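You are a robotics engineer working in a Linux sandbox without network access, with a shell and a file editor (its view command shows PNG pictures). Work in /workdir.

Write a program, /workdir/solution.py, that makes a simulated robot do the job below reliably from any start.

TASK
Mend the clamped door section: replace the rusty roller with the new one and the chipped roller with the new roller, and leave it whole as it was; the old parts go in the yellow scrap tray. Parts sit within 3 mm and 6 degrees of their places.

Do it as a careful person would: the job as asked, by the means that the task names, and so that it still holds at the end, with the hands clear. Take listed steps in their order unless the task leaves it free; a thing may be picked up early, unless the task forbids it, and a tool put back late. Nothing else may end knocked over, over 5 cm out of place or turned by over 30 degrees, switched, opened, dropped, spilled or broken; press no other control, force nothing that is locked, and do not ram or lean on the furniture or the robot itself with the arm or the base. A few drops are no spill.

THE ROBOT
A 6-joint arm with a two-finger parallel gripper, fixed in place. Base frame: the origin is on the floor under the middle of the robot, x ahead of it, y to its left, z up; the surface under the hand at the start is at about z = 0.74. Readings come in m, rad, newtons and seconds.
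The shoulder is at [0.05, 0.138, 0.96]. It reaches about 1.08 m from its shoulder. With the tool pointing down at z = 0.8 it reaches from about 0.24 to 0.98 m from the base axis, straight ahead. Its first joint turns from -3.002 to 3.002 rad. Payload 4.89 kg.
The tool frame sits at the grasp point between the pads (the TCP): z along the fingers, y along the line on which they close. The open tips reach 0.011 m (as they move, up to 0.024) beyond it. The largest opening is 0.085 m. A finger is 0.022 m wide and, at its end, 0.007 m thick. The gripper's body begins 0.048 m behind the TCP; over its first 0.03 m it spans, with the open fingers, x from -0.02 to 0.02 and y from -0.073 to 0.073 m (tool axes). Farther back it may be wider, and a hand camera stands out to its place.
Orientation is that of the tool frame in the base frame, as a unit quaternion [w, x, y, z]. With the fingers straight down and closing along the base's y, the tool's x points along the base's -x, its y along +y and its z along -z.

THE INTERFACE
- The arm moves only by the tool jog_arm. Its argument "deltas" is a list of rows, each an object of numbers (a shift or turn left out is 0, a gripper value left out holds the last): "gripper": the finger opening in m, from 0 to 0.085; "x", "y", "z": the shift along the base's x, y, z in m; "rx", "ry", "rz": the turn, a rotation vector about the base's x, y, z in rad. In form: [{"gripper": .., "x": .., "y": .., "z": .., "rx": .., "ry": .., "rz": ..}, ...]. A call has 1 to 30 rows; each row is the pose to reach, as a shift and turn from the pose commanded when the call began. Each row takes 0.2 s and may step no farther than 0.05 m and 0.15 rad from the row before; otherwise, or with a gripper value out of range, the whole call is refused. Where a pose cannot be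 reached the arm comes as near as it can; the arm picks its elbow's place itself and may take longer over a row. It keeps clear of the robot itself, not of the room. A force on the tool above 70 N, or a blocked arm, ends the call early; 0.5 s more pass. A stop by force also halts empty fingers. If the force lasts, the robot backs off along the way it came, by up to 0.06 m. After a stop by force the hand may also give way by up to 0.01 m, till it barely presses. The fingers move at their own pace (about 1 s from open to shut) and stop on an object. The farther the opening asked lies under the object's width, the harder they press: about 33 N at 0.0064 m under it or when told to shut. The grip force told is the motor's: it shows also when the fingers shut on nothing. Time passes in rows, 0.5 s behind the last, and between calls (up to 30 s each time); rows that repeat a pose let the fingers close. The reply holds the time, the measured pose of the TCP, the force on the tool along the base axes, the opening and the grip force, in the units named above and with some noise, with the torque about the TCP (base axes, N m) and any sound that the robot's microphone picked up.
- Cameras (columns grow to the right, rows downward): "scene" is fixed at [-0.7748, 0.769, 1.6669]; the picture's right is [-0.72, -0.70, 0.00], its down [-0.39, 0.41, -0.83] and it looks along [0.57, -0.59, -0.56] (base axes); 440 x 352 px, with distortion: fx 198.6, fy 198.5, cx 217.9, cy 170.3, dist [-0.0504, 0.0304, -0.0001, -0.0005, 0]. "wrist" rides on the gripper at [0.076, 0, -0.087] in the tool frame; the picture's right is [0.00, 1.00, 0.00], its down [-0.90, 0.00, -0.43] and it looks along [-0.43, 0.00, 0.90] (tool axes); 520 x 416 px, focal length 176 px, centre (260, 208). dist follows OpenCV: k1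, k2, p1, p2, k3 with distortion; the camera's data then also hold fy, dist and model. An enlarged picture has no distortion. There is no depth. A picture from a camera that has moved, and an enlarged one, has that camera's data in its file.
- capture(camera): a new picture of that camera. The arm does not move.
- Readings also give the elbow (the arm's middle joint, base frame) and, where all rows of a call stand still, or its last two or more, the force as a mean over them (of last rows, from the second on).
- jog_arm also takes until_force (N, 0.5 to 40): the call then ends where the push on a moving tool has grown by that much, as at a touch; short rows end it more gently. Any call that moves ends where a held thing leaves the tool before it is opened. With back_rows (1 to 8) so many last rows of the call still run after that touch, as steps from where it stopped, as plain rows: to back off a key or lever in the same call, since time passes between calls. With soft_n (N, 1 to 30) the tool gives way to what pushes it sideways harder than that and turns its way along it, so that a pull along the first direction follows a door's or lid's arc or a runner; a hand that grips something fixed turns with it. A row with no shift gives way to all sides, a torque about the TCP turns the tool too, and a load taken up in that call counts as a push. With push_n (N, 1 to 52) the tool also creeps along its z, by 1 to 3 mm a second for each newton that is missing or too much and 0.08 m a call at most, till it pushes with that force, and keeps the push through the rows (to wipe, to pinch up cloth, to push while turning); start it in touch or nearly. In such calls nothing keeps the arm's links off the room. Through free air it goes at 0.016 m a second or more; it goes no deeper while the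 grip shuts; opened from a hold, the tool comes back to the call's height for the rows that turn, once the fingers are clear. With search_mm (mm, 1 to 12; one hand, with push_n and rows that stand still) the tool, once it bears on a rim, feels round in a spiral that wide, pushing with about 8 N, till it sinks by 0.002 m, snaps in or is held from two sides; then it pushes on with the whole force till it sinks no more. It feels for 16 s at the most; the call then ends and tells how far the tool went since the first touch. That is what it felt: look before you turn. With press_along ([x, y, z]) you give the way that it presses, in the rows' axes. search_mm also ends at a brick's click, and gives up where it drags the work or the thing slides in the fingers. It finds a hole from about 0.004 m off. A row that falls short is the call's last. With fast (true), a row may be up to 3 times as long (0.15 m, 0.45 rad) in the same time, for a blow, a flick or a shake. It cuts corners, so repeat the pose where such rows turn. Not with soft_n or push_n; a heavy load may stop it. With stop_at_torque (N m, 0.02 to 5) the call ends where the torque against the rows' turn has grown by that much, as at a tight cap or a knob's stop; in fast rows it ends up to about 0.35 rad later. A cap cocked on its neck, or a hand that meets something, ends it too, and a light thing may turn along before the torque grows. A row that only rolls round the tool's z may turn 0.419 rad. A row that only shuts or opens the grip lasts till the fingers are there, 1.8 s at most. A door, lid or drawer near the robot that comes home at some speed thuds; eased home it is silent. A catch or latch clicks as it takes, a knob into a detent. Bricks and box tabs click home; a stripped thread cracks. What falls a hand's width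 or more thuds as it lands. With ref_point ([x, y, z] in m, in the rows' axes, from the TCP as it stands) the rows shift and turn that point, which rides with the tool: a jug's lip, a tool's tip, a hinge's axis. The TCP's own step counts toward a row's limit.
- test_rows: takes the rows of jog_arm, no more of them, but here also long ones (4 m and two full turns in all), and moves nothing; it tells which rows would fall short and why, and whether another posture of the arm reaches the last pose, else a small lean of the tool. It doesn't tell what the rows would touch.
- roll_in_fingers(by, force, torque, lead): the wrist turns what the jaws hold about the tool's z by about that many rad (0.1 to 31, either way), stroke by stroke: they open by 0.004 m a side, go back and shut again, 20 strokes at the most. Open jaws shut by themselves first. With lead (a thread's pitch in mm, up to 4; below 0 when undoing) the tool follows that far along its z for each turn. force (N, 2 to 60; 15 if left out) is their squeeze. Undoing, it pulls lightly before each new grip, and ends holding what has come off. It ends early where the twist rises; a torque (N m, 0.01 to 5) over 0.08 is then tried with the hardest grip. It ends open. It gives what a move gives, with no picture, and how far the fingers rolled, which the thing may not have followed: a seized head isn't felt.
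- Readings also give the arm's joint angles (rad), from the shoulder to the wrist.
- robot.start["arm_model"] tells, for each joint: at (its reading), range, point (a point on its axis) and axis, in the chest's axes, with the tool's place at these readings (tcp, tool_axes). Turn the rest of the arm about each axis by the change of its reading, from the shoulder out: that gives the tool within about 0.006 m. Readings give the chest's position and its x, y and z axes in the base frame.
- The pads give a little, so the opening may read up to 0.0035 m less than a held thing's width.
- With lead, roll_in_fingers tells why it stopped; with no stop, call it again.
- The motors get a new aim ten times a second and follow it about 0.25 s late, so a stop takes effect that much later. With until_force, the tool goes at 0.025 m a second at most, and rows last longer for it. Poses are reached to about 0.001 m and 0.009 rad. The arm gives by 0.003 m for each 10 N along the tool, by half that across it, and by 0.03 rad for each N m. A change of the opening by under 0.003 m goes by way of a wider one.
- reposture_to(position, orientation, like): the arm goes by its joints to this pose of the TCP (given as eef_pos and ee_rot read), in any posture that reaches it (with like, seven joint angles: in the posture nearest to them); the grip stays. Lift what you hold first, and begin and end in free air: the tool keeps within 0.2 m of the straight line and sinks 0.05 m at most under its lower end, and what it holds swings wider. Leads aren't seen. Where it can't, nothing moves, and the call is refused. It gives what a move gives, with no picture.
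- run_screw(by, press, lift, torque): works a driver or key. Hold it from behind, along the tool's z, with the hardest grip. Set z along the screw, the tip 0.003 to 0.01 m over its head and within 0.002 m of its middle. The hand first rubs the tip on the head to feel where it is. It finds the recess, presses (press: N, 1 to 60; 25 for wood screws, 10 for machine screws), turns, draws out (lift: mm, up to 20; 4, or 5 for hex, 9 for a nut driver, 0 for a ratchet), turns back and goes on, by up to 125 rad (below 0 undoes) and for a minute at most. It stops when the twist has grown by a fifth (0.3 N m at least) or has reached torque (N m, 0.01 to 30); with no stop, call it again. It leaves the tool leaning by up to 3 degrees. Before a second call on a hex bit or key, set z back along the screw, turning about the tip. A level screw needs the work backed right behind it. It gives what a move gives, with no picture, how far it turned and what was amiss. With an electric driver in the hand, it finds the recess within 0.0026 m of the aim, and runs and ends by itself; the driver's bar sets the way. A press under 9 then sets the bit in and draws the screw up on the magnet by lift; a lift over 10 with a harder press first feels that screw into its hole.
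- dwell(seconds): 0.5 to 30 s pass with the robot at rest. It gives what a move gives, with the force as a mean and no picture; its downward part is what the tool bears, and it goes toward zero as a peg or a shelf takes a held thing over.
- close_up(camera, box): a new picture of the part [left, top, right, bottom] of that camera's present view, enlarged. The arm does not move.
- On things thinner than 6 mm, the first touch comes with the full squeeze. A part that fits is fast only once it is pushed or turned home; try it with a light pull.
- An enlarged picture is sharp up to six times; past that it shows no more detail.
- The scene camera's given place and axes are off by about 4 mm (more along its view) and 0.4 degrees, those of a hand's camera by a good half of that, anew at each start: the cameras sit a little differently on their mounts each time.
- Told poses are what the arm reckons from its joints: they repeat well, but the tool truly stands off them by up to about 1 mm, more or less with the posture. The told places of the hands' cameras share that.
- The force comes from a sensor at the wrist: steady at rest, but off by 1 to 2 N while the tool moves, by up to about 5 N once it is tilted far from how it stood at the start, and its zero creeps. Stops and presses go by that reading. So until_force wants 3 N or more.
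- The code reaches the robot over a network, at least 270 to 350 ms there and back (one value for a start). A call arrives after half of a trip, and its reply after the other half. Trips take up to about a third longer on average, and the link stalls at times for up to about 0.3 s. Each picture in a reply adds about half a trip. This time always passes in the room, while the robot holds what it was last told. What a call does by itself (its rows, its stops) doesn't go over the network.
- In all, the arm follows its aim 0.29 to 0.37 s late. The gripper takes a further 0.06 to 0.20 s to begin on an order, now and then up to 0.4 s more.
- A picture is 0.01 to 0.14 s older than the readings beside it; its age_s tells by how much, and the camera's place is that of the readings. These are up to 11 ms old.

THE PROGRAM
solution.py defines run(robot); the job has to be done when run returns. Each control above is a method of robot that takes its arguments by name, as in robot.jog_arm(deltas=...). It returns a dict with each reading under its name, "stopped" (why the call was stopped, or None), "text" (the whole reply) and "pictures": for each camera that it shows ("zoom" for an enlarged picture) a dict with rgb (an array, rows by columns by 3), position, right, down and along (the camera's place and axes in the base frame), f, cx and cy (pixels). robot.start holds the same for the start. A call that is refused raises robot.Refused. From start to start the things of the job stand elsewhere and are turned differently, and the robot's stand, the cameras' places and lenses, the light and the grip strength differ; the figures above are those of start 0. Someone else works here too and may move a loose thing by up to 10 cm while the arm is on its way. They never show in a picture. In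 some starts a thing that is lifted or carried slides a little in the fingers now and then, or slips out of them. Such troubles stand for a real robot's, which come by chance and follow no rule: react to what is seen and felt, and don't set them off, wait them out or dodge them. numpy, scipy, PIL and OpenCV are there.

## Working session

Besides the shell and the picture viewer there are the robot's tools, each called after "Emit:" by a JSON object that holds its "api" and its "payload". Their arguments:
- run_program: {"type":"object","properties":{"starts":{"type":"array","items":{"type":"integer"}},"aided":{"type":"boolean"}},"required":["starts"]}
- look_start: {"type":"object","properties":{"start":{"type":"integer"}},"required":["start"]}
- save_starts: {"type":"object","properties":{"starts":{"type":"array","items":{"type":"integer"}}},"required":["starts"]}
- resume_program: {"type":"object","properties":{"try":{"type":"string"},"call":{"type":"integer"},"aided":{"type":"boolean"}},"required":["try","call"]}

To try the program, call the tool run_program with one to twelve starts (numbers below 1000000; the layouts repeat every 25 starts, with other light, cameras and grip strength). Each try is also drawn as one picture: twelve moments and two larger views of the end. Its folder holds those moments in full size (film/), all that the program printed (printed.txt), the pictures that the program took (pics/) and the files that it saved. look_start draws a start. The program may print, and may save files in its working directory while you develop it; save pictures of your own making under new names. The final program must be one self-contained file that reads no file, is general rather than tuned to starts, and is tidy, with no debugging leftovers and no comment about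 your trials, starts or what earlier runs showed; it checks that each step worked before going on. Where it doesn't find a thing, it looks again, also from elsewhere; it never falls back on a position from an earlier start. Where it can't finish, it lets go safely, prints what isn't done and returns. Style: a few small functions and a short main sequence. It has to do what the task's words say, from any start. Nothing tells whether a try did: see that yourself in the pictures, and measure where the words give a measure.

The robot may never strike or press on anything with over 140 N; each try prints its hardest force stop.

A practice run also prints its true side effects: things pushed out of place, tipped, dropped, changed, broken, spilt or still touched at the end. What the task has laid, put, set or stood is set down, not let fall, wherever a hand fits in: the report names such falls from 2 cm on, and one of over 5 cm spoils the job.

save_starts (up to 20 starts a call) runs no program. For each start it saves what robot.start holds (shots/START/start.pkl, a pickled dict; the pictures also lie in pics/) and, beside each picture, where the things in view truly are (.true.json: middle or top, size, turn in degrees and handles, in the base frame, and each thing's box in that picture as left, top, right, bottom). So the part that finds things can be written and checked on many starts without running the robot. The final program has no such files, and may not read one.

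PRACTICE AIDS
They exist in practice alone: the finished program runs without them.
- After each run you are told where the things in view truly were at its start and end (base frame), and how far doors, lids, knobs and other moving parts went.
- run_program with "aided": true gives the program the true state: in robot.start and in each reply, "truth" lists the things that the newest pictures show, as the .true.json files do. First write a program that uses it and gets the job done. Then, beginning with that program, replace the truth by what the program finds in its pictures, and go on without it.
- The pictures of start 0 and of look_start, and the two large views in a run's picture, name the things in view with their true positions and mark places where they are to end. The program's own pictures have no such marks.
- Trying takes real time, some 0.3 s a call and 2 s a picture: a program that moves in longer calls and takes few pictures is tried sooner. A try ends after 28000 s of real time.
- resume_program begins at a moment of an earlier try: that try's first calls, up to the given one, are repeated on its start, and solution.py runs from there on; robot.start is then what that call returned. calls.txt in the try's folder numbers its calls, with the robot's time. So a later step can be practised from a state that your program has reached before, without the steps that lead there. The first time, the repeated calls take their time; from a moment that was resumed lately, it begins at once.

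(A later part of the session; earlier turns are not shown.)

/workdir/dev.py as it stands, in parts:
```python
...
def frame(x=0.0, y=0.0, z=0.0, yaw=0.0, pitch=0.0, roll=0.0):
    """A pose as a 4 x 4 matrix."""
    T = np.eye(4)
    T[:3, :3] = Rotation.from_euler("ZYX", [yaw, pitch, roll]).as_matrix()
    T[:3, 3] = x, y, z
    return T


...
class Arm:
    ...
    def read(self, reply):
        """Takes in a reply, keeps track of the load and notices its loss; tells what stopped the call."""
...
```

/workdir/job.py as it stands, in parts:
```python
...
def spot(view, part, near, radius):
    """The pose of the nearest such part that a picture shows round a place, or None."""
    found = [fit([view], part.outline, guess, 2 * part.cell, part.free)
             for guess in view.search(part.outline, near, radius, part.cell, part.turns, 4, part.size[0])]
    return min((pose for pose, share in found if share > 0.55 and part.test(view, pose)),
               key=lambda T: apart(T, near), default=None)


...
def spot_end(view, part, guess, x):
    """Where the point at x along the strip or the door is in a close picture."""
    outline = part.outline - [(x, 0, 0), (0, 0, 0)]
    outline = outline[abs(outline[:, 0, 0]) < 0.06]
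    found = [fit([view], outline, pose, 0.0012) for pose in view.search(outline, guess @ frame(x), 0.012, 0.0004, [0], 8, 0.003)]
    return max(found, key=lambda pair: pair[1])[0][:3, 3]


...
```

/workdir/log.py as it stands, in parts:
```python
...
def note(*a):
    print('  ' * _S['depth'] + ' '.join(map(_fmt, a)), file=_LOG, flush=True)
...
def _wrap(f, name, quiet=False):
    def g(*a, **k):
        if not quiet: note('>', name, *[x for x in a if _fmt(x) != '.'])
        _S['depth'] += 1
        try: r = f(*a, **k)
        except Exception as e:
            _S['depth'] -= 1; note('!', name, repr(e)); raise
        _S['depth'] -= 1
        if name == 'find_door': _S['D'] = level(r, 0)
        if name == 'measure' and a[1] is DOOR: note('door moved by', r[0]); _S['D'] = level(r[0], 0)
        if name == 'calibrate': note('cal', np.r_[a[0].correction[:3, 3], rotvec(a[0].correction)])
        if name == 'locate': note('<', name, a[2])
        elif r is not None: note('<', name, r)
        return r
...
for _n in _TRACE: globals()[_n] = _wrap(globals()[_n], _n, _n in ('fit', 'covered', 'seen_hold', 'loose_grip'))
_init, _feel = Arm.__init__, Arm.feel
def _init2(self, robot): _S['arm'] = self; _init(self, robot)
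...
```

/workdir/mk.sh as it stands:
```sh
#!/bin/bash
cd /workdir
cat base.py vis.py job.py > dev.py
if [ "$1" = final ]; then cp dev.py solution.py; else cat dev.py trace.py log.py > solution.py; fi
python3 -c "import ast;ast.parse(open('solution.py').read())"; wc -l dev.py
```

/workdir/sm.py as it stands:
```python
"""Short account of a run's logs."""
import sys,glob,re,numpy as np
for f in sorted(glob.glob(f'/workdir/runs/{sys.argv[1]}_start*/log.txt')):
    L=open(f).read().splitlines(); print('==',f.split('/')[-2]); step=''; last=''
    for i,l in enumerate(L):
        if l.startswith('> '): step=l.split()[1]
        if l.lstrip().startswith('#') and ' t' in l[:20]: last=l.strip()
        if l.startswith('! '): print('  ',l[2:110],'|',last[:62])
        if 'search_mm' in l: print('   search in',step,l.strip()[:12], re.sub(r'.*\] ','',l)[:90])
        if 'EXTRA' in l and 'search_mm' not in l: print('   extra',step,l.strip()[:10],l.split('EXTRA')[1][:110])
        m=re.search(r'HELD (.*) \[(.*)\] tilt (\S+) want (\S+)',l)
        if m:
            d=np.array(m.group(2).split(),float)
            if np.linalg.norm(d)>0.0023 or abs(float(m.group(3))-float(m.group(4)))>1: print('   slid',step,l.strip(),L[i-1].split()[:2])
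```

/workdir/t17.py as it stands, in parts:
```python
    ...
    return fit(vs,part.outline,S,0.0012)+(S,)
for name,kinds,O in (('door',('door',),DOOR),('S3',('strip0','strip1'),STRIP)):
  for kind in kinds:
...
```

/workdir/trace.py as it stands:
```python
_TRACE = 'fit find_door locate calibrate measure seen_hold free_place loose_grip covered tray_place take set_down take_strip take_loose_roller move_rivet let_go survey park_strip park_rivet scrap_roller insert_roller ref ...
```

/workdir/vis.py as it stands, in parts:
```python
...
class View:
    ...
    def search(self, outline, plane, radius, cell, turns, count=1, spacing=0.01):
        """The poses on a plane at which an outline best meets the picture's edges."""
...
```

View /workdir/v/m.png

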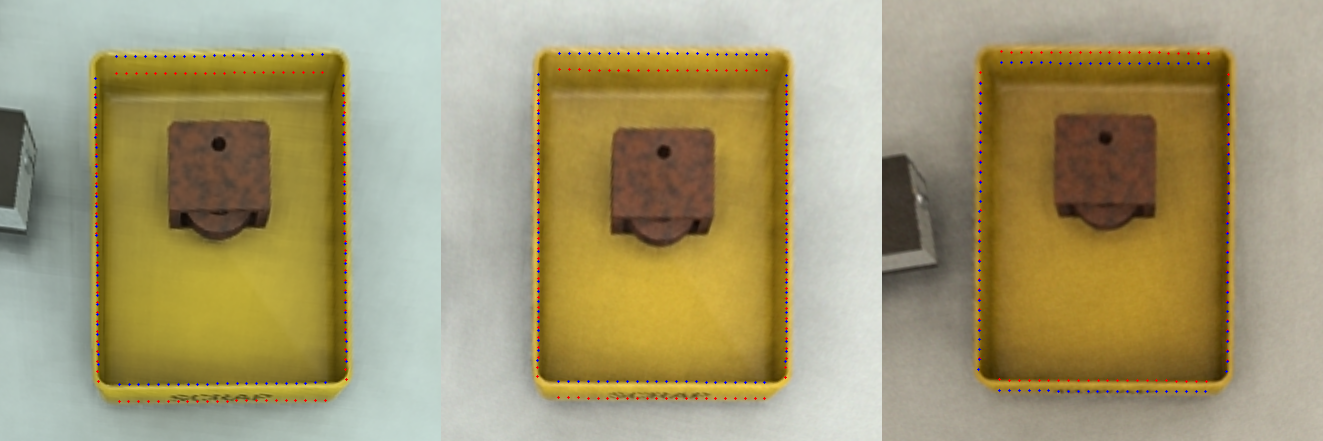

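```bash
cd /workdir && python3 - <<'E'
def rep(a,b):
    global s
    assert s.count(a)==1,(s.count(a),a)
    s=s.replace(a,b)
s=open('vis.py').read()
s=s.rstrip('\n')+'''


def best_fit(view, outline, guesses, *options):
    return max((fit([view], outline, guess, *options) for guess in guesses), key=lambda found: found[1])

'''
open('vis.py','w').write(s)
s=open('job.py').read()
rep('''    found = [fit([view], part.outline, guess, 2 * part.cell, part.free)
''','''    found = [best_fit(view, part.outline, [guess @ frame(y=k * part.cell) for k in (0, -2, 2)], 2 * part.cell, part.free)
''')
rep('''    found = [fit([view], outline, pose, 0.0012) for pose in view.search(outline, guess @ frame(x), 0.012, 0.0004, [0], 8, 0.003)]
    return max(found, key=lambda pair: pair[1])[0][:3, 3]
''','''    pose, _ = best_fit(view, outline, view.search(outline, guess @ frame(x), 0.012, 0.0004, [0], 8, 0.003), 0.0012)
    return pose[:3, 3]
''')
open('job.py','w').write(s)
s=open('trace.py').read()
s=s.replace("'fit find_door","'find_door")
open('trace.py','w').write(s)
s=open('log.py').read()
s=s.replace("_init, _feel = ","""_fit = fit
def fit(views, outline, pose, reach=0.004, free=(0, 1, 5)):
    r = _fit(views, outline, pose, reach, free)
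    import sys as _sys
    if _sys._getframe(1).f_code.co_name != '<genexpr>': note('< fit', r)
    return r
best_fit = _wrap(best_fit, 'best_fit', True)
_init, _feel = """)
open('log.py','w').write(s)
E
./mk.sh; (python3 t18.py 017 > /tmp/a.txt &  python3 t18.py 019 > /tmp/b.txt; wait); cat /tmp/a.txt /tmp/b.txt; sed -i 's/STRIP)):/GROOVED_STRIP)):/' t17.py; python3 t17.py
```

```text
848 dev.py
017_start120 wide -0.005 -0.003 -0 door -0.0046 -0.0004 0.1 tray 1(0) tray 1(0) strip 0.96
017_start121 wide -0.000 0.006 -3 door 0.0002 -0.0025 -0.0 tray 1(0) tray 1(0) strip 0.97
017_start122 wide 0.031 -0.005 -1 door -0.0029 -0.0033 0.1 tray 1(1) tray 1(0)
017_start123 wide 0.005 -0.015 6 door -0.0007 0.0023 -0.1 tray 1(0) tray 1(0)
017_start124 wide 0.033 -0.066 -1 door 0.0025 0.0000 0.3 tray 1(0) tray 1(0)
    scrap tray pic36 [-0.      0.0086  0.    ]
    cover strip pic55 [ 0.0001 -0.0053  0.    ] strip 0.98
017_start125 wide -0.005 -0.019 -6 door -0.0003 0.0023 -0.1 tray 1(0)
    scrap tray pic16 [-0.      0.0082  0.    ]
    scrap tray pic30 [-0.0001  0.0088  0.    ] tray 1(1)
    cover strip pic48 [-0.0002  0.0052  0.    ] strip 0.86
017_start126 wide -0.006 0.017 1 door -0.0022 0.0054 0.0 tray 1(0) tray 1(0)
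017_start127 wide 0.002 0.011 0 door 0.0023 -0.0001 0.2 tray 1(0) tray 1(0)
    scrap tray pic41 [0.     0.0036 0.    ]
Counter({'new roller': 55, 'scrap tray': 46, 'rivet block': 10, 'cover strip': 4})
019_start128 wide 0.595 -0.368 7 door None tray 1(0)
019_start129 wide 0.001 0.006 -1 door 0.0017 -0.0018 0.1 tray 1(0) tray 1(0)
    cover strip pic55 [ 0.     -0.0044  0.    ] strip 0.93
019_start130 wide 0.008 -0.013 1 door 0.0049 -0.0003 0.1 tray 1(0)
019_start131 wide -0.005 -0.021 -6 door -0.0016 -0.0012 0.1 tray 1(0) tray 1(1) strip 0.97
019_start132 wide 0.000 -0.008 -2 door -0.0017 -0.0019 -0.5 tray 1(0) tray 1(0)
    cover strip pic46 [-0.0001  0.0035  0.    ] strip 0.75 strip 0.97
019_start133 wide 0.005 0.007 2 door 0.0038 -0.0017 -0.1 tray 1(1)
019_start134 wide -0.000 0.011 -2 door 0.0005 0.0006 0.0 tray 1(0) tray 1(2)
    cover strip pic52 [0.     0.0076 0.    ] strip 0.93
    cover strip pic58 [-0.0002 -0.0038  0.    ] strip 0.91 strip 0.73
    cover strip pic67 [-0.0111  0.      0.    ] strip 0.81
    cover strip pic70 [-0.0108  0.0064  0.    ] strip 0.69
    cover strip pic73 [0.0245 0.     0.    ] strip 0.76
019_start136 wide 0.005 0.004 -0 door 0.0024 0.0005 0.3 tray 1(0) tray 1(0)
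    cover strip pic45 [-0.      0.0106  0.    ] strip 0.93
Counter({'new roller': 37, 'scrap tray': 30, 'cover strip': 11, 'rivet block': 8})
door door 85 share min 0.83 p10 0.96 err 0.0016 yaw 0.0019 search-fit 0.0002 35s
S3 strip0 40 share min 0.92 p10 0.92 err 0.0018 yaw 0.0027 search-fit 0.0001 16s
S3 strip1 40 share min 0.90 p10 0.90 err 0.0017 yaw 0.0039 search-fit 0.0003 16s
```

```bash
cd /workdir && sed -i 's/guess @ frame(x), 0.012, 0.0004/guess @ frame(x), 0.016, 0.0004/' job.py && ./mk.sh
```

```text
848 dev.py
```

Emit:
{"api": "run_program", "payload": {"starts": [137,138,139,140,141,142,143,144,160], "aided": true}}

```text
start 137: the program ran to its end; ended at 495 s after 232 calls; force stops 0; side effects: none; picture: runs/020_start137/film.png
truly, at the start (base frame, m): new roller middle [0.586, 0.736, 0.749], turned -12.0 degrees; new roller middle [0.478, 0.523, 0.749], turned -8.0 degrees; cover strip middle [0.64, 0.541, 0.799], turned -45.0 degrees; rusty roller middle [0.516, 0.65, 0.777], turned -45.0 degrees; chipped roller middle [0.749, 0.417, 0.777], turned -45.0 degrees; yellow scrap tray top [0.862, 0.33, 0.744], turned -41.0 degrees; new roller wheel middle [0.476, 0.51, 0.749], turned to 0.0 degrees (shut 0.0, open 360.0); rusty roller wheel middle [0.506, 0.641, 0.777], turned to 0.0 degrees (shut 0.0, open 360.0); chipped roller wheel middle [0.74, 0.407, 0.777], turned to 0.0 degrees (shut 0.0, open 360.0)
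truly, at the end (base frame, m): new roller middle [0.516, 0.65, 0.777], turned -45.0 degrees; new roller middle [0.749, 0.417, 0.777], turned -45.0 degrees; cover strip middle [0.64, 0.541, 0.799], turned -45.0 degrees; rusty roller middle [0.884, 0.354, 0.753], turned -41.0 degrees; chipped roller middle [0.838, 0.304, 0.753], turned -41.0 degrees; yellow scrap tray top [0.862, 0.33, 0.744], turned -41.0 degrees; new roller wheel middle [0.74, 0.408, 0.777], turned to 0.1 degrees (shut 0.0, open 360.0); rusty roller wheel middle [0.875, 0.344, 0.753], turned to -0.0 degrees (shut 0.0, open 360.0); chipped roller wheel middle [0.83, 0.293, 0.753], turned to 0.0 degrees (shut 0.0, open 360.0); yellow scrap tray middle [0.862, 0.33, 0.755], turned -41.0 degrees; leaflet middle [0.797, 0.767, 0.875], turned -39.0 degrees; new roller wheel middle [0.506, 0.641, 0.777], turned to 4.4 degrees (shut 0.0, open 360.0)
truly, parts that move: new roller wheel turns from 0 (shut) to 360 (open) degrees: 0 at the start, 0 to 0.1 on the way, 0.1 at the end; rusty roller wheel turns from 0 (shut) to 360 (open) degrees: 0 at the start, 0 to 0 on the way, -0 at the end; chipped roller wheel turns from 0 (shut) to 360 (open) degrees: 0 at the start, 0 to 0 on the way, 0 at the end; new roller wheel turns from 0 (shut) to 360 (open) degrees: 0 at the start, 0 to 0 on the way, 0 at the end; new roller wheel turns from 0 (shut) to 360 (open) degrees: 0 at the start, 0 to 0 on the way, 0 at the end; new roller wheel turns from 0 (shut) to 360 (open) degrees: -0 at the start, -0 to -0 on the way, -0 at the end; new roller wheel turns from 0 (shut) to 360 (open) degrees: -0 at the start, -0 to -0 on the way, -0 at the end; new roller wheel turns from 0 (shut) to 360 (open) degrees: 4.3 at the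 start, 4.3 to 4.3 on the way, 4.3 at the end
The door section is mended.

start 138: the program ran to its end; ended at 477 s after 231 calls; force stops 0; side effects: none; picture: runs/020_start138/film.png
truly, at the start (base frame, m): new roller middle [0.438, 0.792, 0.749], turned -75.0 degrees; new roller middle [0.379, 0.466, 0.749], turned -32.0 degrees; cover strip middle [0.604, 0.435, 0.799], turned -45.0 degrees; chipped roller middle [0.714, 0.311, 0.777], turned -45.0 degrees; yellow scrap tray top [0.881, 0.251, 0.744], turned -43.0 degrees
truly, at the end (base frame, m): new roller middle [0.48, 0.545, 0.777], turned -45.0 degrees; new roller middle [0.714, 0.311, 0.777], turned -45.0 degrees; cover strip middle [0.604, 0.435, 0.799], turned -45.0 degrees; rusty roller middle [0.903, 0.276, 0.753], turned -43.0 degrees; chipped roller middle [0.86, 0.23, 0.753], turned -43.0 degrees; yellow scrap tray top [0.881, 0.251, 0.744], turned -43.0 degrees; new roller wheel middle [0.704, 0.302, 0.777], turned to 0.0 degrees (shut 0.0, open 360.0); chipped roller wheel middle [0.85, 0.22, 0.753], turned to 0.0 degrees (shut 0.0, open 360.0); rusty roller wheel middle [0.894, 0.266, 0.753], turned to 0.0 degrees (shut 0.0, open 360.0); yellow scrap tray middle [0.881, 0.251, 0.755], turned -43.0 degrees; leaflet middle [0.795, 0.593, 0.875], turned -39.0 degrees; new roller wheel middle [0.471, 0.535, 0.777], turned to -4.4 degrees (shut 0.0, open 360.0)
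truly, parts that move: chipped roller wheel turns from 0 (shut) to 360 (open) degrees: 0 at the start, 0 to 0 on the way, 0 at the end; new roller wheel turns from 0 (shut) to 360 (open) degrees: 0 at the start, -4.4 to 0.1 on the way, 0 at the end; rusty roller wheel turns from 0 (shut) to 360 (open) degrees: 0 at the start, 0 to 0 on the way, 0 at the end; new roller wheel turns from 0 (shut) to 360 (open) degrees: 0 at the start, 0 to 0 on the way, 0 at the end; new roller wheel turns from 0 (shut) to 360 (open) degrees: 0 at the start, 0 to 0 on the way, 0 at the end; new roller wheel turns from 0 (shut) to 360 (open) degrees: -0.1 at the start, -0.1 to -0.1 on the way, -0.1 at the end; new roller wheel turns from 0 (shut) to 360 (open) degrees: -0.1 at the start, -0.1 to -0.1 on the way, -0.1 at the end; new roller wheel turns from 0 (shut) to 360 (open) degrees: -4.9 at the start, -4.9 to -4.9 on the way, -4.9 at the end
The door section is mended.

start 139: the program ran to its end; ended at 490 s after 226 calls; force stops 0; side effects: none; picture: runs/020_start139/film.png
truly, at the start (base frame, m): new roller middle [0.599, 0.579, 0.749], turned 161.0 degrees; new roller middle [0.552, 0.696, 0.749], turned -127.0 degrees; cover strip middle [0.64, 0.4, 0.799], turned -45.0 degrees; rusty roller middle [0.516, 0.509, 0.777], turned -45.0 degrees; chipped roller middle [0.749, 0.276, 0.777], turned -45.0 degrees; yellow scrap tray top [0.787, 0.105, 0.744], turned -48.0 degrees
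truly, at the end (base frame, m): new roller middle [0.749, 0.276, 0.777], turned -45.0 degrees; new roller middle [0.515, 0.509, 0.777], turned -46.0 degrees; cover strip middle [0.64, 0.4, 0.799], turned -45.0 degrees; rusty roller middle [0.811, 0.129, 0.753], turned -48.0 degrees; chipped roller middle [0.764, 0.085, 0.753], turned -48.0 degrees; yellow scrap tray top [0.787, 0.105, 0.744], turned -48.0 degrees; new roller wheel middle [0.506, 0.5, 0.777], turned to -10.9 degrees (shut 0.0, open 360.0); end block middle [0.325, 0.744, 0.752], turned -42.0 degrees; grease tub middle [0.516, 0.856, 0.775], turned -33.0 degrees; new roller wheel middle [0.739, 0.267, 0.777], turned to 21.6 degrees (shut 0.0, open 360.0); axle cap middle [0.343, 0.81, 0.747], turned -45.0 degrees
truly, parts that move: chipped roller wheel turns from 0 (shut) to 360 (open) degrees: 0 at the start, 0 to 0 on the way, 0 at the end; rusty roller wheel turns from 0 (shut) to 360 (open) degrees: 0 at the start, 0 to 0 on the way, -0 at the end; new roller wheel turns from 0 (shut) to 360 (open) degrees: 0 at the start, 0 to 0 on the way, 0 at the end; new roller wheel turns from 0 (shut) to 360 (open) degrees: 0 at the start, 0 to 0 on the way, 0 at the end; new roller wheel turns from 0 (shut) to 360 (open) degrees: 0 at the start, -10.9 to 21.8 on the way, -10.9 at the end; new roller wheel turns from 0 (shut) to 360 (open) degrees: -10.8 at the start, -10.8 to -10.8 on the way, -10.8 at the end; new roller wheel turns from 0 (shut) to 360 (open) degrees: -10.9 at the start, -10.9 to -10.9 on the way, -10.9 at the end; new roller wheel turns from 0 (shut) to 360 (open) degrees: 21.6 at the start, 21.6 to 21.6 on the way, 21.6 at the end
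The door section is mended.

start 140: the program ran to its end; ended at 477 s after 228 calls; force stops 0; side effects: none; picture: runs/020_start140/film.png
truly, at the start (base frame, m): new roller middle [0.481, 0.798, 0.749], turned 109.0 degrees; new roller middle [0.633, 0.682, 0.749], turned -164.0 degrees; cover strip middle [0.71, 0.471, 0.799], turned -45.0 degrees; rusty roller middle [0.586, 0.58, 0.777], turned -45.0 degrees; chipped roller middle [0.82, 0.346, 0.777], turned -45.0 degrees; yellow scrap tray top [0.889, 0.163, 0.744], turned -33.0 degrees
truly, at the end (base frame, m): new roller middle [0.82, 0.347, 0.777], turned -45.0 degrees; new roller middle [0.587, 0.58, 0.777], turned -45.0 degrees; cover strip middle [0.71, 0.471, 0.799], turned -45.0 degrees; rusty roller middle [0.907, 0.19, 0.753], turned -33.0 degrees; new roller wheel middle [0.577, 0.57, 0.777], turned to 29.6 degrees (shut 0.0, open 360.0); end block middle [0.396, 0.814, 0.752], turned -42.0 degrees; leaflet middle [0.94, 0.63, 0.875], turned -40.0 degrees; grease tub middle [0.587, 0.927, 0.775], turned -33.0 degrees; new roller wheel middle [0.811, 0.337, 0.777], turned to 11.9 degrees (shut 0.0, open 360.0); axle cap middle [0.413, 0.881, 0.747], turned -45.0 degrees
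truly, parts that move: chipped roller wheel turns from 0 (shut) to 360 (open) degrees: 0 at the start, 0 to 0 on the way, 0 at the end; rusty roller wheel turns from 0 (shut) to 360 (open) degrees: 0 at the start, 0 to 0 on the way, 0 at the end; new roller wheel turns from 0 (shut) to 360 (open) degrees: 0 at the start, 0 to 29.7 on the way, 29.6 at the end; new roller wheel turns from 0 (shut) to 360 (open) degrees: 0 at the start, 0 to 0 on the way, 0 at the end; new roller wheel turns from 0 (shut) to 360 (open) degrees: 0 at the start, 0 to 0 on the way, 0 at the end; new roller wheel turns from 0 (shut) to 360 (open) degrees: 29.7 at the start, 29.7 to 29.7 on the way, 29.7 at the end; new roller wheel turns from 0 (shut) to 360 (open) degrees: 29.6 at the start, 29.6 to 29.6 on the way, 29.6 at the end; new roller wheel turns from 0 (shut) to 360 (open) degrees: 11.9 at the start, 11.9 to 11.9 on the way, 11.9 at the end
The door section is mended.

start 141: the program ran to its end; ended at 516 s after 236 calls; force stops 0; side effects: none; picture: runs/020_start141/film.png
truly, at the start (base frame, m): new roller middle [0.322, 0.693, 0.749], turned -110.0 degrees; new roller middle [0.501, 0.688, 0.749], turned -91.0 degrees; cover strip middle [0.569, 0.4, 0.799], turned -45.0 degrees; rusty roller middle [0.445, 0.509, 0.777], turned -45.0 degrees; chipped roller middle [0.678, 0.275, 0.777], turned -45.0 degrees; yellow scrap tray top [0.889, 0.198, 0.744], turned -25.0 degrees; rusty roller wheel middle [0.436, 0.499, 0.777], turned to 0.0 degrees (shut 0.0, open 360.0); new roller wheel middle [0.31, 0.698, 0.749], turned to 0.0 degrees (shut 0.0, open 360.0); end block middle [0.255, 0.743, 0.752], turned -42.0 degrees; side plate middle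 [0.121, 0.764, 0.751], turned -45.0 degrees; plate rest middle [0.121, 0.764, 0.745], turned -45.0 degrees
truly, at the end (base frame, m): new roller middle [0.679, 0.275, 0.777], turned -45.0 degrees; new roller middle [0.445, 0.509, 0.777], turned -45.0 degrees; cover strip middle [0.569, 0.4, 0.799], turned -45.0 degrees; rusty roller middle [0.903, 0.229, 0.753], turned -26.0 degrees; chipped roller middle [0.876, 0.171, 0.753], turned -25.0 degrees; yellow scrap tray top [0.889, 0.198, 0.744], turned -26.0 degrees; new roller wheel middle [0.669, 0.266, 0.777], turned to -5.7 degrees (shut 0.0, open 360.0); chipped roller wheel middle [0.87, 0.159, 0.753], turned to 0.0 degrees (shut 0.0, open 360.0); rusty roller wheel middle [0.898, 0.217, 0.753], turned to -1.1 degrees (shut 0.0, open 360.0); yellow scrap tray middle [0.889, 0.198, 0.755], turned -26.0 degrees; new roller wheel middle [0.436, 0.5, 0.777], turned to -6.1 degrees (shut 0.0, open 360.0); leaflet middle [0.812, 0.642, 0.875], turned -44.0 degrees
truly, parts that move: rusty roller wheel turns from 0 (shut) to 360 (open) degrees: 0 at the start, -1.1 to 0 on the way, -1.1 at the end; new roller wheel turns from 0 (shut) to 360 (open) degrees: 0 at the start, -6.1 to 0 on the way, -5.7 at the end; chipped roller wheel turns from 0 (shut) to 360 (open) degrees: 0 at the start, 0 to 0 on the way, 0 at the end; new roller wheel turns from 0 (shut) to 360 (open) degrees: 0 at the start, 0 to 0 on the way, 0 at the end; new roller wheel turns from 0 (shut) to 360 (open) degrees: 0 at the start, -0.1 to 0 on the way, -0.1 at the end; new roller wheel turns from 0 (shut) to 360 (open) degrees: -0.1 at the start, -0.1 to -0.1 on the way, -0.1 at the end; new roller wheel turns from 0 (shut) to 360 (open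) degrees: -6 at the start, -6 to -6 on the way, -6 at the end; new roller wheel turns from 0 (shut) to 360 (open) degrees: -6 at the start, -6 to -6 on the way, -6 at the end
Miss: the rusty roller slipped out of the fingers
The door section is mended.

start 142: the program ran to its end; ended at 488 s after 225 calls; force stops 0; side effects: none; picture: runs/020_start142/film.png
truly, at the start (base frame, m): new roller middle [0.425, 0.759, 0.749], turned 87.0 degrees; new roller middle [0.306, 0.842, 0.749], turned 162.0 degrees; cover strip middle [0.534, 0.506, 0.799], turned -45.0 degrees; rusty roller middle [0.41, 0.615, 0.777], turned -45.0 degrees; chipped roller middle [0.643, 0.381, 0.777], turned -45.0 degrees; yellow scrap tray top [0.804, 0.285, 0.744], turned -45.0 degrees; side plate middle [0.086, 0.87, 0.751], turned -45.0 degrees; plate rest middle [0.086, 0.87, 0.745], turned -45.0 degrees; end block middle [0.22, 0.849, 0.752], turned -42.0 degrees; rusty roller wheel middle [0.4, 0.605, 0.777], turned to 0.0 degrees (shut 0.0, open 360.0)
truly, at the end (base frame, m): new roller middle [0.41, 0.615, 0.777], turned -45.0 degrees; new roller middle [0.643, 0.382, 0.777], turned -45.0 degrees; cover strip middle [0.534, 0.506, 0.799], turned -45.0 degrees; rusty roller middle [0.827, 0.309, 0.753], turned -45.0 degrees; chipped roller middle [0.782, 0.264, 0.753], turned -45.0 degrees; yellow scrap tray top [0.804, 0.285, 0.744], turned -45.0 degrees; new roller wheel middle [0.634, 0.372, 0.777], turned to 0.2 degrees (shut 0.0, open 360.0); chipped roller wheel middle [0.773, 0.255, 0.753], turned to 0.0 degrees (shut 0.0, open 360.0); rusty roller wheel middle [0.817, 0.299, 0.753], turned to 0.0 degrees (shut 0.0, open 360.0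); yellow scrap tray middle [0.804, 0.285, 0.755], turned -45.0 degrees; leaflet middle [0.729, 0.651, 0.875], turned -38.0 degrees; new roller wheel middle [0.401, 0.605, 0.777], turned to -28.1 degrees (shut 0.0, open 360.0)
truly, parts that move: rusty roller wheel turns from 0 (shut) to 360 (open) degrees: 0 at the start, 0 to 0 on the way, 0 at the end; chipped roller wheel turns from 0 (shut) to 360 (open) degrees: 0 at the start, 0 to 0 on the way, 0 at the end; new roller wheel turns from 0 (shut) to 360 (open) degrees: 0 at the start, -28.2 to 0.5 on the way, 0.2 at the end; new roller wheel turns from 0 (shut) to 360 (open) degrees: 0 at the start, 0 to 0 on the way, 0 at the end; new roller wheel turns from 0 (shut) to 360 (open) degrees: 0 at the start, 0 to 0 on the way, 0 at the end; new roller wheel turns from 0 (shut) to 360 (open) degrees: -28.2 at the start, -28.2 to -28.2 on the way, -28.2 at the end; new roller wheel turns from 0 (shut) to 360 (open) degrees: -28.1 at the start, -28.1 to -28.1 on the way, -28.1 at the end; new roller wheel turns from 0 (shut) to 360 (open) degrees: 0.2 at the start, 0.2 to 0.2 on the way, 0.2 at the end
The door section is mended.

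start 143: the program ran to its end; ended at 490 s after 224 calls; force stops 0; side effects: none; picture: runs/020_start143/film.png
truly, at the start (base frame, m): new roller middle [0.446, 0.776, 0.749], turned -88.0 degrees; new roller middle [0.58, 0.737, 0.749], turned -38.0 degrees; cover strip middle [0.64, 0.541, 0.799], turned -45.0 degrees; rusty roller middle [0.516, 0.65, 0.777], turned -45.0 degrees; chipped roller middle [0.749, 0.417, 0.777], turned -45.0 degrees; yellow scrap tray top [0.943, 0.298, 0.744], turned -22.0 degrees
truly, at the end (base frame, m): new roller middle [0.749, 0.417, 0.777], turned -45.0 degrees; new roller middle [0.516, 0.651, 0.777], turned -45.0 degrees; cover strip middle [0.64, 0.541, 0.799], turned -45.0 degrees; rusty roller middle [0.954, 0.328, 0.753], turned -22.0 degrees; chipped roller middle [0.931, 0.27, 0.753], turned -22.0 degrees; yellow scrap tray top [0.943, 0.298, 0.744], turned -22.0 degrees; new roller wheel middle [0.506, 0.641, 0.777], turned to 0.3 degrees (shut 0.0, open 360.0); end block middle [0.326, 0.885, 0.752], turned -42.0 degrees; grease tub middle [0.516, 0.997, 0.775], turned -33.0 degrees; leaflet middle [0.875, 0.784, 0.875], turned -48.0 degrees; new roller wheel middle [0.74, 0.408, 0.777], turned to 35.3 degrees (shut 0.0, open 360.0); axle cap middle [0.343, 0.951, 0.747], turned -45.0 degrees
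truly, parts that move: rusty roller wheel turns from 0 (shut) to 360 (open) degrees: 0 at the start, 0 to 0 on the way, 0 at the end; chipped roller wheel turns from 0 (shut) to 360 (open) degrees: 0 at the start, 0 to 0 on the way, 0 at the end; new roller wheel turns from 0 (shut) to 360 (open) degrees: 0 at the start, 0 to 35.3 on the way, 35.3 at the end; new roller wheel turns from 0 (shut) to 360 (open) degrees: 0 at the start, 0 to 0 on the way, 0 at the end; new roller wheel turns from 0 (shut) to 360 (open) degrees: 0 at the start, 0 to 0 on the way, 0 at the end; new roller wheel turns from 0 (shut) to 360 (open) degrees: 0 at the start, 0 to 0 on the way, 0 at the end; new roller wheel turns from 0 (shut) to 360 (open) degrees: 0 at the start, 0 to 0 on the way, 0 at the end; new roller wheel turns from 0 (shut) to 360 (open) degrees: 0 at the start, 0 to 0 on the way, 0 at the end
The door section is mended.

start 144: the program ran to its end; ended at 888 s after 370 calls; force stops 0; side effects: none; picture: runs/020_start144/film.png
truly, at the start (base frame, m): new roller middle [0.374, 0.697, 0.749], turned 58.0 degrees; new roller middle [0.514, 0.606, 0.749], turned -53.0 degrees; cover strip middle [0.64, 0.4, 0.799], turned -45.0 degrees; rusty roller middle [0.516, 0.509, 0.777], turned -45.0 degrees; chipped roller middle [0.749, 0.275, 0.777], turned -45.0 degrees; yellow scrap tray top [0.932, 0.291, 0.744], turned -52.0 degrees; chipped roller wheel middle [0.74, 0.266, 0.777], turned to 0.0 degrees (shut 0.0, open 360.0); rusty roller wheel middle [0.506, 0.499, 0.777], turned to 0.0 degrees (shut 0.0, open 360.0)
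truly, at the end (base frame, m): new roller middle [0.749, 0.276, 0.777], turned -45.0 degrees; new roller middle [0.516, 0.509, 0.777], turned -45.0 degrees; push rivet middle [0.523, 0.516, 0.784], turned -45.0 degrees; push rivet middle [0.757, 0.283, 0.784], turned -61.0 degrees; cover strip middle [0.464, 0.222, 0.747], turned -45.0 degrees; rusty roller middle [0.957, 0.311, 0.753], turned -52.0 degrees; chipped roller middle [0.908, 0.273, 0.753], turned -52.0 degrees; yellow scrap tray top [0.932, 0.291, 0.744], turned -52.0 degrees; new roller wheel middle [0.74, 0.266, 0.777], turned to 3.4 degrees (shut 0.0, open 360.0)
truly, parts that move: chipped roller wheel turns from 0 (shut) to 360 (open) degrees: 0 at the start, 0 to 0 on the way, 0 at the end; rusty roller wheel turns from 0 (shut) to 360 (open) degrees: 0 at the start, 0 to 0 on the way, -0 at the end; new roller wheel turns from 0 (shut) to 360 (open) degrees: 0 at the start, 0 to 3.5 on the way, 3.4 at the end; new roller wheel turns from 0 (shut) to 360 (open) degrees: 0 at the start, 0 to 0.1 on the way, 0.1 at the end; new roller wheel turns from 0 (shut) to 360 (open) degrees: 0 at the start, 0 to 0 on the way, 0 at the end; new roller wheel turns from 0 (shut) to 360 (open) degrees: 0.1 at the start, 0.1 to 0.1 on the way, 0.1 at the end; new roller wheel turns from 0 (shut) to 360 (open) degrees: 0 at the start, 0 to 0 on the way, 0 at the end; new roller wheel turns from 0 (shut) to 360 (open) degrees: 0 at the start, 0 to 0 on the way, 0 at the end
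Miss: the cover strip slipped out of the fingers
Miss: the ends of the cover strip are not where they should be
Miss: the ends of the cover strip are not where they should be
Miss: the ends of the cover strip are not where they should be
Miss: the cover strip did not snap home
Miss: the cover strip did not snap home
Miss: the cover strip did not snap home
Miss: the ends of the cover strip are not where they should be
Not done: put the cover strip back

start 160: the program ran to its end; ended at 493 s after 253 calls; force stops 0; side effects: none; picture: runs/020_start160/film.png
truly, at the start (base frame, m): new roller middle [0.457, 0.899, 0.749], turned -75.0 degrees; new roller middle [0.556, 0.735, 0.749], turned 123.0 degrees; cover strip middle [0.605, 0.576, 0.799], turned -45.0 degrees; rusty roller middle [0.48, 0.686, 0.777], turned -45.0 degrees; yellow scrap tray top [0.848, 0.319, 0.744], turned -40.0 degrees
truly, at the end (base frame, m): new roller middle [0.481, 0.685, 0.777], turned -45.0 degrees; new roller middle [0.556, 0.735, 0.749], turned 123.0 degrees; push rivet middle [0.488, 0.693, 0.784], turned -44.0 degrees; push rivet middle [0.349, 0.748, 0.763], turned -46.0 degrees; cover strip middle [0.442, 0.413, 0.747], turned -45.0 degrees; rusty roller middle [0.87, 0.342, 0.753], turned -40.0 degrees; chipped roller middle [0.829, 0.293, 0.753], turned -41.0 degrees; yellow scrap tray top [0.848, 0.319, 0.744], turned -40.0 degrees; new roller wheel middle [0.471, 0.676, 0.777], turned to -3.4 degrees (shut 0.0, open 360.0); new roller wheel middle [0.568, 0.742, 0.749], turned to 0.0 degrees (shut 0.0, open 360.0); leaflet middle [0.847, 0.767, 0.875], turned -51.0 degrees; grease tub middle [0.481, 1.032, 0.775], turned -33.0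 degrees; end block middle [0.29, 0.92, 0.752], turned -42.0 degrees
truly, parts that move: chipped roller wheel turns from 0 (shut) to 360 (open) degrees: 0 at the start, 0 to 0 on the way, 0 at the end; rusty roller wheel turns from 0 (shut) to 360 (open) degrees: 0 at the start, 0 to 0 on the way, -0 at the end; new roller wheel turns from 0 (shut) to 360 (open) degrees: 0 at the start, -3.6 to 0 on the way, -3.4 at the end; new roller wheel turns from 0 (shut) to 360 (open) degrees: 0 at the start, 0 to 0 on the way, 0 at the end; new roller wheel turns from 0 (shut) to 360 (open) degrees: 0 at the start, 0 to 0 on the way, 0 at the end; new roller wheel turns from 0 (shut) to 360 (open) degrees: -3.6 at the start, -3.6 to -3.6 on the way, -3.6 at the end; new roller wheel turns from 0 (shut) to 360 (open) degrees: -3.6 at the start, -3.6 to -3.6 on the way, -3.6 at the end; new roller wheel turns from 0 (shut) to 360 (open) degrees: -3.4 at the start, -3.4 to -3.4 on the way, -3.4 at the end
Miss: the new roller has slid in the fingers
Miss: the fingers met something on their way to the new roller
Miss: the fingers met something on their way to the new roller
Miss: the fingers met something on their way to the new roller
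Miss: the fingers met something on their way to the new roller
Miss: the fingers met something on their way to the new roller
Miss: the fingers met something on their way to the new roller
Not done: slide a new roller in; push its rivet home; put the cover strip back
```

```bash
cd /workdir && python3 sm.py 020; grep -n "slipped" -B14 -A60 runs/020_start144/log.txt | cut -c1-190 | head -150
```

```text
== 020_start137
== 020_start138
== 020_start139
== 020_start140
== 020_start141
   scrap_roller Miss('the rusty roller slipped out of the fingers') | #54 t126 jog 3 (-0.1651 -0.0794 0.8526 y-0.3) lean0 F(-0.1 0.1
== 020_start142
== 020_start143
== 020_start144
   park_strip Miss('the cover strip slipped out of the fingers') | #27 t56 jog 7 (0.0002 -0.2292 0.8517 y90.0) lean1 F(-0.7 -0.8 
   park_strip Miss('the ends of the cover strip are not where they should be') | #38 t76 jog 11 (-0.1798 -0.1445 0.8542 y-0.3) lean0 F(-0.1 -1.
   slid park_strip HELD cover strip [-0.0002 -0.0005 -0.    ] tilt 180 want 0 ['#58', 'pic18']
   refit_strip Miss('the ends of the cover strip are not where they should be') | #234 t488 jog 12 (0.1808 -0.2488 0.8544 y-0.4) lean0 F(-1.5 -1
   refit_strip Miss('the ends of the cover strip are not where they should be') | #242 t503 jog 12 (-0.1801 -0.2480 0.8541 y0.0) lean0 F(-0.8 -1
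   slid refit_strip HELD cover strip [ 0.0001  0.0002 -0.0021] tilt 180 want 0 ['#260', 'pic59']
   search in refit_strip #262 t558 jo (0.0021 0.0048 0.8309 y90.0) lean0 F(-5.0 1.8 7.7) w0.0241  EXTRA {'the tool went since th
   slid refit_strip HELD cover strip [-0.0002 -0.0001 -0.0016] tilt 179 want 0 ['#266', 'pic60']
   search in refit_strip #268 t583 jo (0.0024 0.0048 0.8303 y90.5) lean0 F(-5.5 -0.7 8.7) w0.0241  EXTRA {'the tool went since t
   slid refit_strip HELD cover strip [-0.0005 -0.0001 -0.0008] tilt 180 want 0 ['#272', 'pic61']
   search in refit_strip #274 t608 jo (0.0035 0.0044 0.8299 y89.5) lean0 F(-4.7 0.5 8.3) w0.0241  EXTRA {'the tool went since th
   refit_strip Miss('the cover strip did not snap home') | #274 t608 jog 3 push_n=12 search_mm=5 press_along=[0.0, 0.0, -
   slid refit_strip HELD cover strip [-0.0003 -0.0001  0.    ] tilt 180 want 0 ['#279', 'pic62']
   slid refit_strip HELD cover strip [ 0.0002 -0.0006  0.0006] tilt 180 want 0 ['#299', 'pic66']
   search in refit_strip #301 t680 jo (0.0021 0.0046 0.8286 y90.0) lean0 F(-4.7 0.3 9.0) w0.0241  EXTRA {'the tool went since th
   slid refit_strip HELD cover strip [-0.0003  0.0002  0.0005] tilt 179 want 0 ['#305', 'pic67']
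   search in refit_strip #307 t704 jo (0.0030 0.0046 0.8285 y90.5) lean0 F(-3.3 1.7 6.5) w0.0241  EXTRA {'the tool went since th
   slid refit_strip HELD cover strip [-0.0006  0.0003  0.0009] tilt 180 want 0 ['#311', 'pic68']
   search in refit_strip #313 t729 jo (0.0034 0.0043 0.8279 y89.9) lean0 F(-4.2 0.1 7.3) w0.0241  EXTRA {'the tool went since th
   refit_strip Miss('the cover strip did not snap home') | #313 t729 jog 3 push_n=12 search_mm=5 press_along=[0.0, 0.0, -
   slid refit_strip HELD cover strip [-0.0001  0.0001  0.002 ] tilt 180 want 0 ['#318', 'pic69']
   slid refit_strip HELD cover strip [-0.0003 -0.001  -0.0001] tilt 180 want 0 ['#338', 'pic73']
   search in refit_strip #340 t802 jo (0.0019 0.0053 0.8288 y89.8) lean0 F(-5.7 -0.6 8.0) w0.0241  EXTRA {'the tool went since t
   slid refit_strip HELD cover strip [ 0.0002 -0.0002  0.001 ] tilt 180 want 0 ['#344', 'pic74']
   search in refit_strip #346 t826 jo (0.0044 0.0033 0.8282 y90.8) lean0 F(-3.8 0.0 7.8) w0.0241  EXTRA {'the tool went since th
   slid refit_strip HELD cover strip [-0.0005 -0.0004  0.0009] tilt 180 want 0 ['#350', 'pic75']
   search in refit_strip #352 t851 jo (0.0032 0.0044 0.8282 y89.4) lean0 F(-4.7 -0.6 5.7) w0.0241  EXTRA {'the tool went since t
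   refit_strip Miss('the cover strip did not snap home') | #352 t851 jog 3 push_n=12 search_mm=5 press_along=[0.0, 0.0, -
   slid refit_strip HELD cover strip [ 0.0002 -0.0001  0.0014] tilt 180 want 0 ['#357', 'pic76']
   refit_strip Miss('the ends of the cover strip are not where they should be') | #367 t883 jog 12 (0.1812 -0.2501 0.8543 y-0.1) lean0 F(-1.1 -1
== 020_start160
   insert_roller Miss('the new roller has slid in the fingers') | #100 t204 jog 2 (-0.1648 -0.0742 0.7929 y-0.0) lean0 F(0.5 0.1
   insert_roller Miss('the fingers met something on their way to the new roller') | #186 t371 jog 12 until_force=6 (-0.1414 0.1013 0.7674 y-11.9) 
   insert_roller Miss('the fingers met something on their way to the new roller') | #199 t394 jog 11 until_force=6 (-0.1412 0.1017 0.7670 y-11.5) 
   insert_roller Miss('the fingers met something on their way to the new roller') | #212 t418 jog 12 until_force=6 (-0.1416 0.1015 0.7677 y-11.7) 
   insert_roller Miss('the fingers met something on their way to the new roller') | #225 t442 jog 12 until_force=6 (-0.1413 0.1019 0.7670 y-12.0) 
   insert_roller Miss('the fingers met something on their way to the new roller') | #238 t465 jog 11 until_force=6 (-0.1412 0.1012 0.7675 y-11.5) 
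   insert_roller Miss('the fingers met something on their way to the new roller') | #251 t489 jog 11 until_force=6 (-0.1419 0.1010 0.7684 y-11.9) 
42-  > free_place (0.0000 0.0000 0.7920 y-0.0) cover strip rel[0.    0.    0.012]lean0 [0 -0.2600]
43-    #19 t38 jog 9 (0.0001 -0.1800 1.0337 y0.2) lean0 F(-0.1 -1.0 -0.2) w0.0851  
44-    #20 pic8
45-  < free_place (0.0000 -0.2300 0.7540 y-0.0)
46-  > take_strip
47-    > take cover strip(0.0000 0.0000 0.8060 y-0.0) rel[0.    0.    0.012]lean0
48-      #21 t42 jog 14 (-0.0003 -0.0001 0.8532 y90.1) lean0 F(-0.5 -0.4 -0.2) w0.0384  
49-      #22 t44 jog 2 (-0.0003 -0.0003 0.8533 y90.0) lean0 F(-0.1 -0.9 0.1) w0.0384  
50-      #23 t48 jog 13 until_force=6 (0.0005 0.0003 0.8182 y90.0) lean0 F(0.2 -1.5 0.5) w0.0384  
51-      #24 t50 jog 3 (0.0004 -0.0006 0.8183 y90.0) lean0 F(-0.4 -4.5 1.2) w0.0241  
52-    #25 t52 jog 8 until_force=35 (0.0004 0.0003 0.8375 y90.0) lean0 F(0.6 -1.0 -0.3) w0.0241  heard: pop 
53-  > set_down (0.0000 -0.2300 0.7540 y-0.0)
54-    #26 t54 jog 2 (0.0001 0.0004 0.8520 y90.0) lean0 F(-0.3 -0.6 -0.9) w0.0241  
55-    #27 t56 jog 7 (0.0002 -0.2292 0.8517 y90.0) lean1 F(-0.7 -0.8 -0.2) w0.0000 stopped in row 7: the held thing left the tool;  
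56:  ! set_down Miss('the cover strip slipped out of the fingers')
57:! park_strip Miss('the cover strip slipped out of the fingers')
58-#28 t58 jog 3 (0.0002 -0.2291 0.8518 y90.0) lean1 F(-0.3 -0.7 -0.6) w0.0140  
59-> park_strip
60-  > free_place (0.0000 0.0000 0.7920 y-0.0) cover strip rel[0.    0.    0.012]lean0 [0 -0.2600]
61-    #29 t60 jog 3 (0.0003 -0.2292 0.8917 y90.0) lean1 F(0.1 -1.2 0.0) w0.0140  
62-    #30 t64 jog 14 (-0.0001 -0.1795 1.0339 y0.0) lean0 F(0.2 -0.6 -0.1) w0.0140  
63-    #31 pic9
64-  < free_place (0.0900 -0.2500 0.7540 y-0.0)
65-  > take_strip
66-    > locate (0.0000 0.0000 0.7920 y-0.0) cover strip(-0.0002 -0.2291 0.8394 y-0.0)
67-      #32 t66 jog 3 (0.0003 -0.2289 1.0393 y0.1) lean0 F(-0.3 -1.0 -0.1) w0.0140  
68-      #33 pic10
69-      < best_fit [(0.0009 -0.1449 0.7540 y-0.4) 0.8736]
70-      #34 t69 jog 4 (0.0007 -0.1449 1.0397 y0.1) lean0 F(-0.5 -0.6 0.2) w0.0140  
71-      #35 pic11
72-      < best_fit [(0.0006 -0.1454 0.7540 y-0.3) 0.9353]
73-    < locate cover strip(0.0006 -0.1454 0.7540 y-0.3)
74-    > measure cover strip (0.0006 -0.1454 0.7540 y-0.3)
75-      #36 t73 jog 8 (0.1808 -0.1461 0.8541 y-0.3) lean0 F(0.1 -0.9 -0.2) w0.0140  
76-      #37 pic12
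77-      #38 t76 jog 11 (-0.1798 -0.1445 0.8542 y-0.3) lean0 F(-0.1 -1.1 0.8) w0.0140  
78-      #39 pic13
79-      < best_fit [(-0.1794 -0.1450 0.7540 y-0.4) 0.6994]
80-      < best_fit [(0.1808 -0.1470 0.7540 y-0.3) 0.6822]
81-      < fit [(0.0007 -0.1460 0.7540 y-0.3) 0.6711]
82-    ! measure Miss('the ends of the cover strip are not where they should be')
83-  ! take_strip Miss('the ends of the cover strip are not where they should be')
84-! park_strip Miss('the ends of the cover strip are not where they should be')
85-#40 t80 jog 3 (-0.1794 -0.1445 0.8543 y-0.3) lean0 F(-0.3 -1.4 0.2) w0.0280  
86-> park_strip
87-  > free_place (0.0000 0.0000 0.7920 y-0.0) cover strip rel[0.    0.    0.012]lean0 [0 -0.2600]
88-    #41 t81 jog 2 (-0.1793 -0.1449 0.8921 y-0.3) lean0 F(-0.3 -0.4 -1.0) w0.0280  
89-    #42 t83 jog 7 (0.0007 -0.1795 1.0346 y0.0) lean0 F(-0.3 -0.8 -0.1) w0.0280  
90-    #43 pic14
91-  < free_place (0.0000 -0.2500 0.7540 y-0.0)
92-  > take_strip
93-    > locate (0.0000 0.0000 0.7920 y-0.0) cover strip(0.0006 -0.1454 0.7540 y-0.3)
94-      #44 t85 jog 2 (0.0003 -0.1454 1.0398 y0.0) lean0 F(-0.1 -0.5 0.6) w0.0280  
95-      #45 pic15
96-      < best_fit [(0.0007 -0.1453 0.7540 y-0.3) 0.9718]
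97-    < locate cover strip(0.0007 -0.1453 0.7540 y-0.3)
98-    > measure cover strip (0.0007 -0.1453 0.7540 y-0.3)
99-      #46 t89 jog 8 (-0.1797 -0.1443 0.8542 y-0.4) lean0 F(0.1 -1.6 0.3) w0.0280  
100-      #47 pic16
101-      #48 t93 jog 11 (0.1809 -0.1469 0.8536 y-0.3) lean0 F(0.7 -0.4 1.2) w0.0280  
102-      #49 pic17
103-      < best_fit [(-0.1795 -0.1451 0.7540 y-0.2) 0.6897]
104-      < best_fit [(0.1806 -0.1466 0.7540 y-0.2) 0.7479]
105-      < fit [(0.0006 -0.1459 0.7540 y-0.2) 0.7070]
106-    < measure [(0.0006 -0.1459 0.7540 y-0.2) [. .]]
107-    > take cover strip(0.0006 -0.1459 0.7540 y-0.2) rel[0.    0.    0.012]lean0
108-      #50 t98 jog 14 (0.0007 -0.1456 0.8522 y89.5) lean0 F(0.4 -1.4 0.6) w0.0381  
109-      #51 t99 jog 3 (0.0004 -0.1458 0.8010 y90.0) lean0 F(-0.3 -0.8 1.5) w0.0381  
110-      #52 t103 jog 13 until_force=6 (0.0002 -0.1455 0.7660 y90.0) lean0 F(0.1 -0.9 0.1) w0.0381  
111-      #53 t105 jog 3 (0.0002 -0.1455 0.7662 y89.6) lean0 F(-0.0 -1.7 1.0) w0.0241  
112-    #54 t107 jog 8 until_force=35 (0.0002 -0.1457 0.7858 y89.6) lean0 F(0.6 -1.4 -1.1) w0.0241  
113-  > set_down (0.0000 -0.2500 0.7540 y-0.0)
114-    #55 t109 jog 3 (0.0007 -0.1458 0.8520 y89.6) lean0 F(-0.3 -1.0 -0.6) w0.0241  
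115-    #56 t111 jog 4 (-0.0003 -0.2502 0.8524 y90.1) lean0 F(-0.2 -0.9 -0.6) w0.0241  
116-    #57 t112 jog 3 (0.0001 -0.2497 0.7912 y90.1) lean0 F(0.1 -1.6 -0.2) w0.0241  
117-    #58 pic18 cover s(0.0002 -0.2502 0.7720 y-0.0)t180
```

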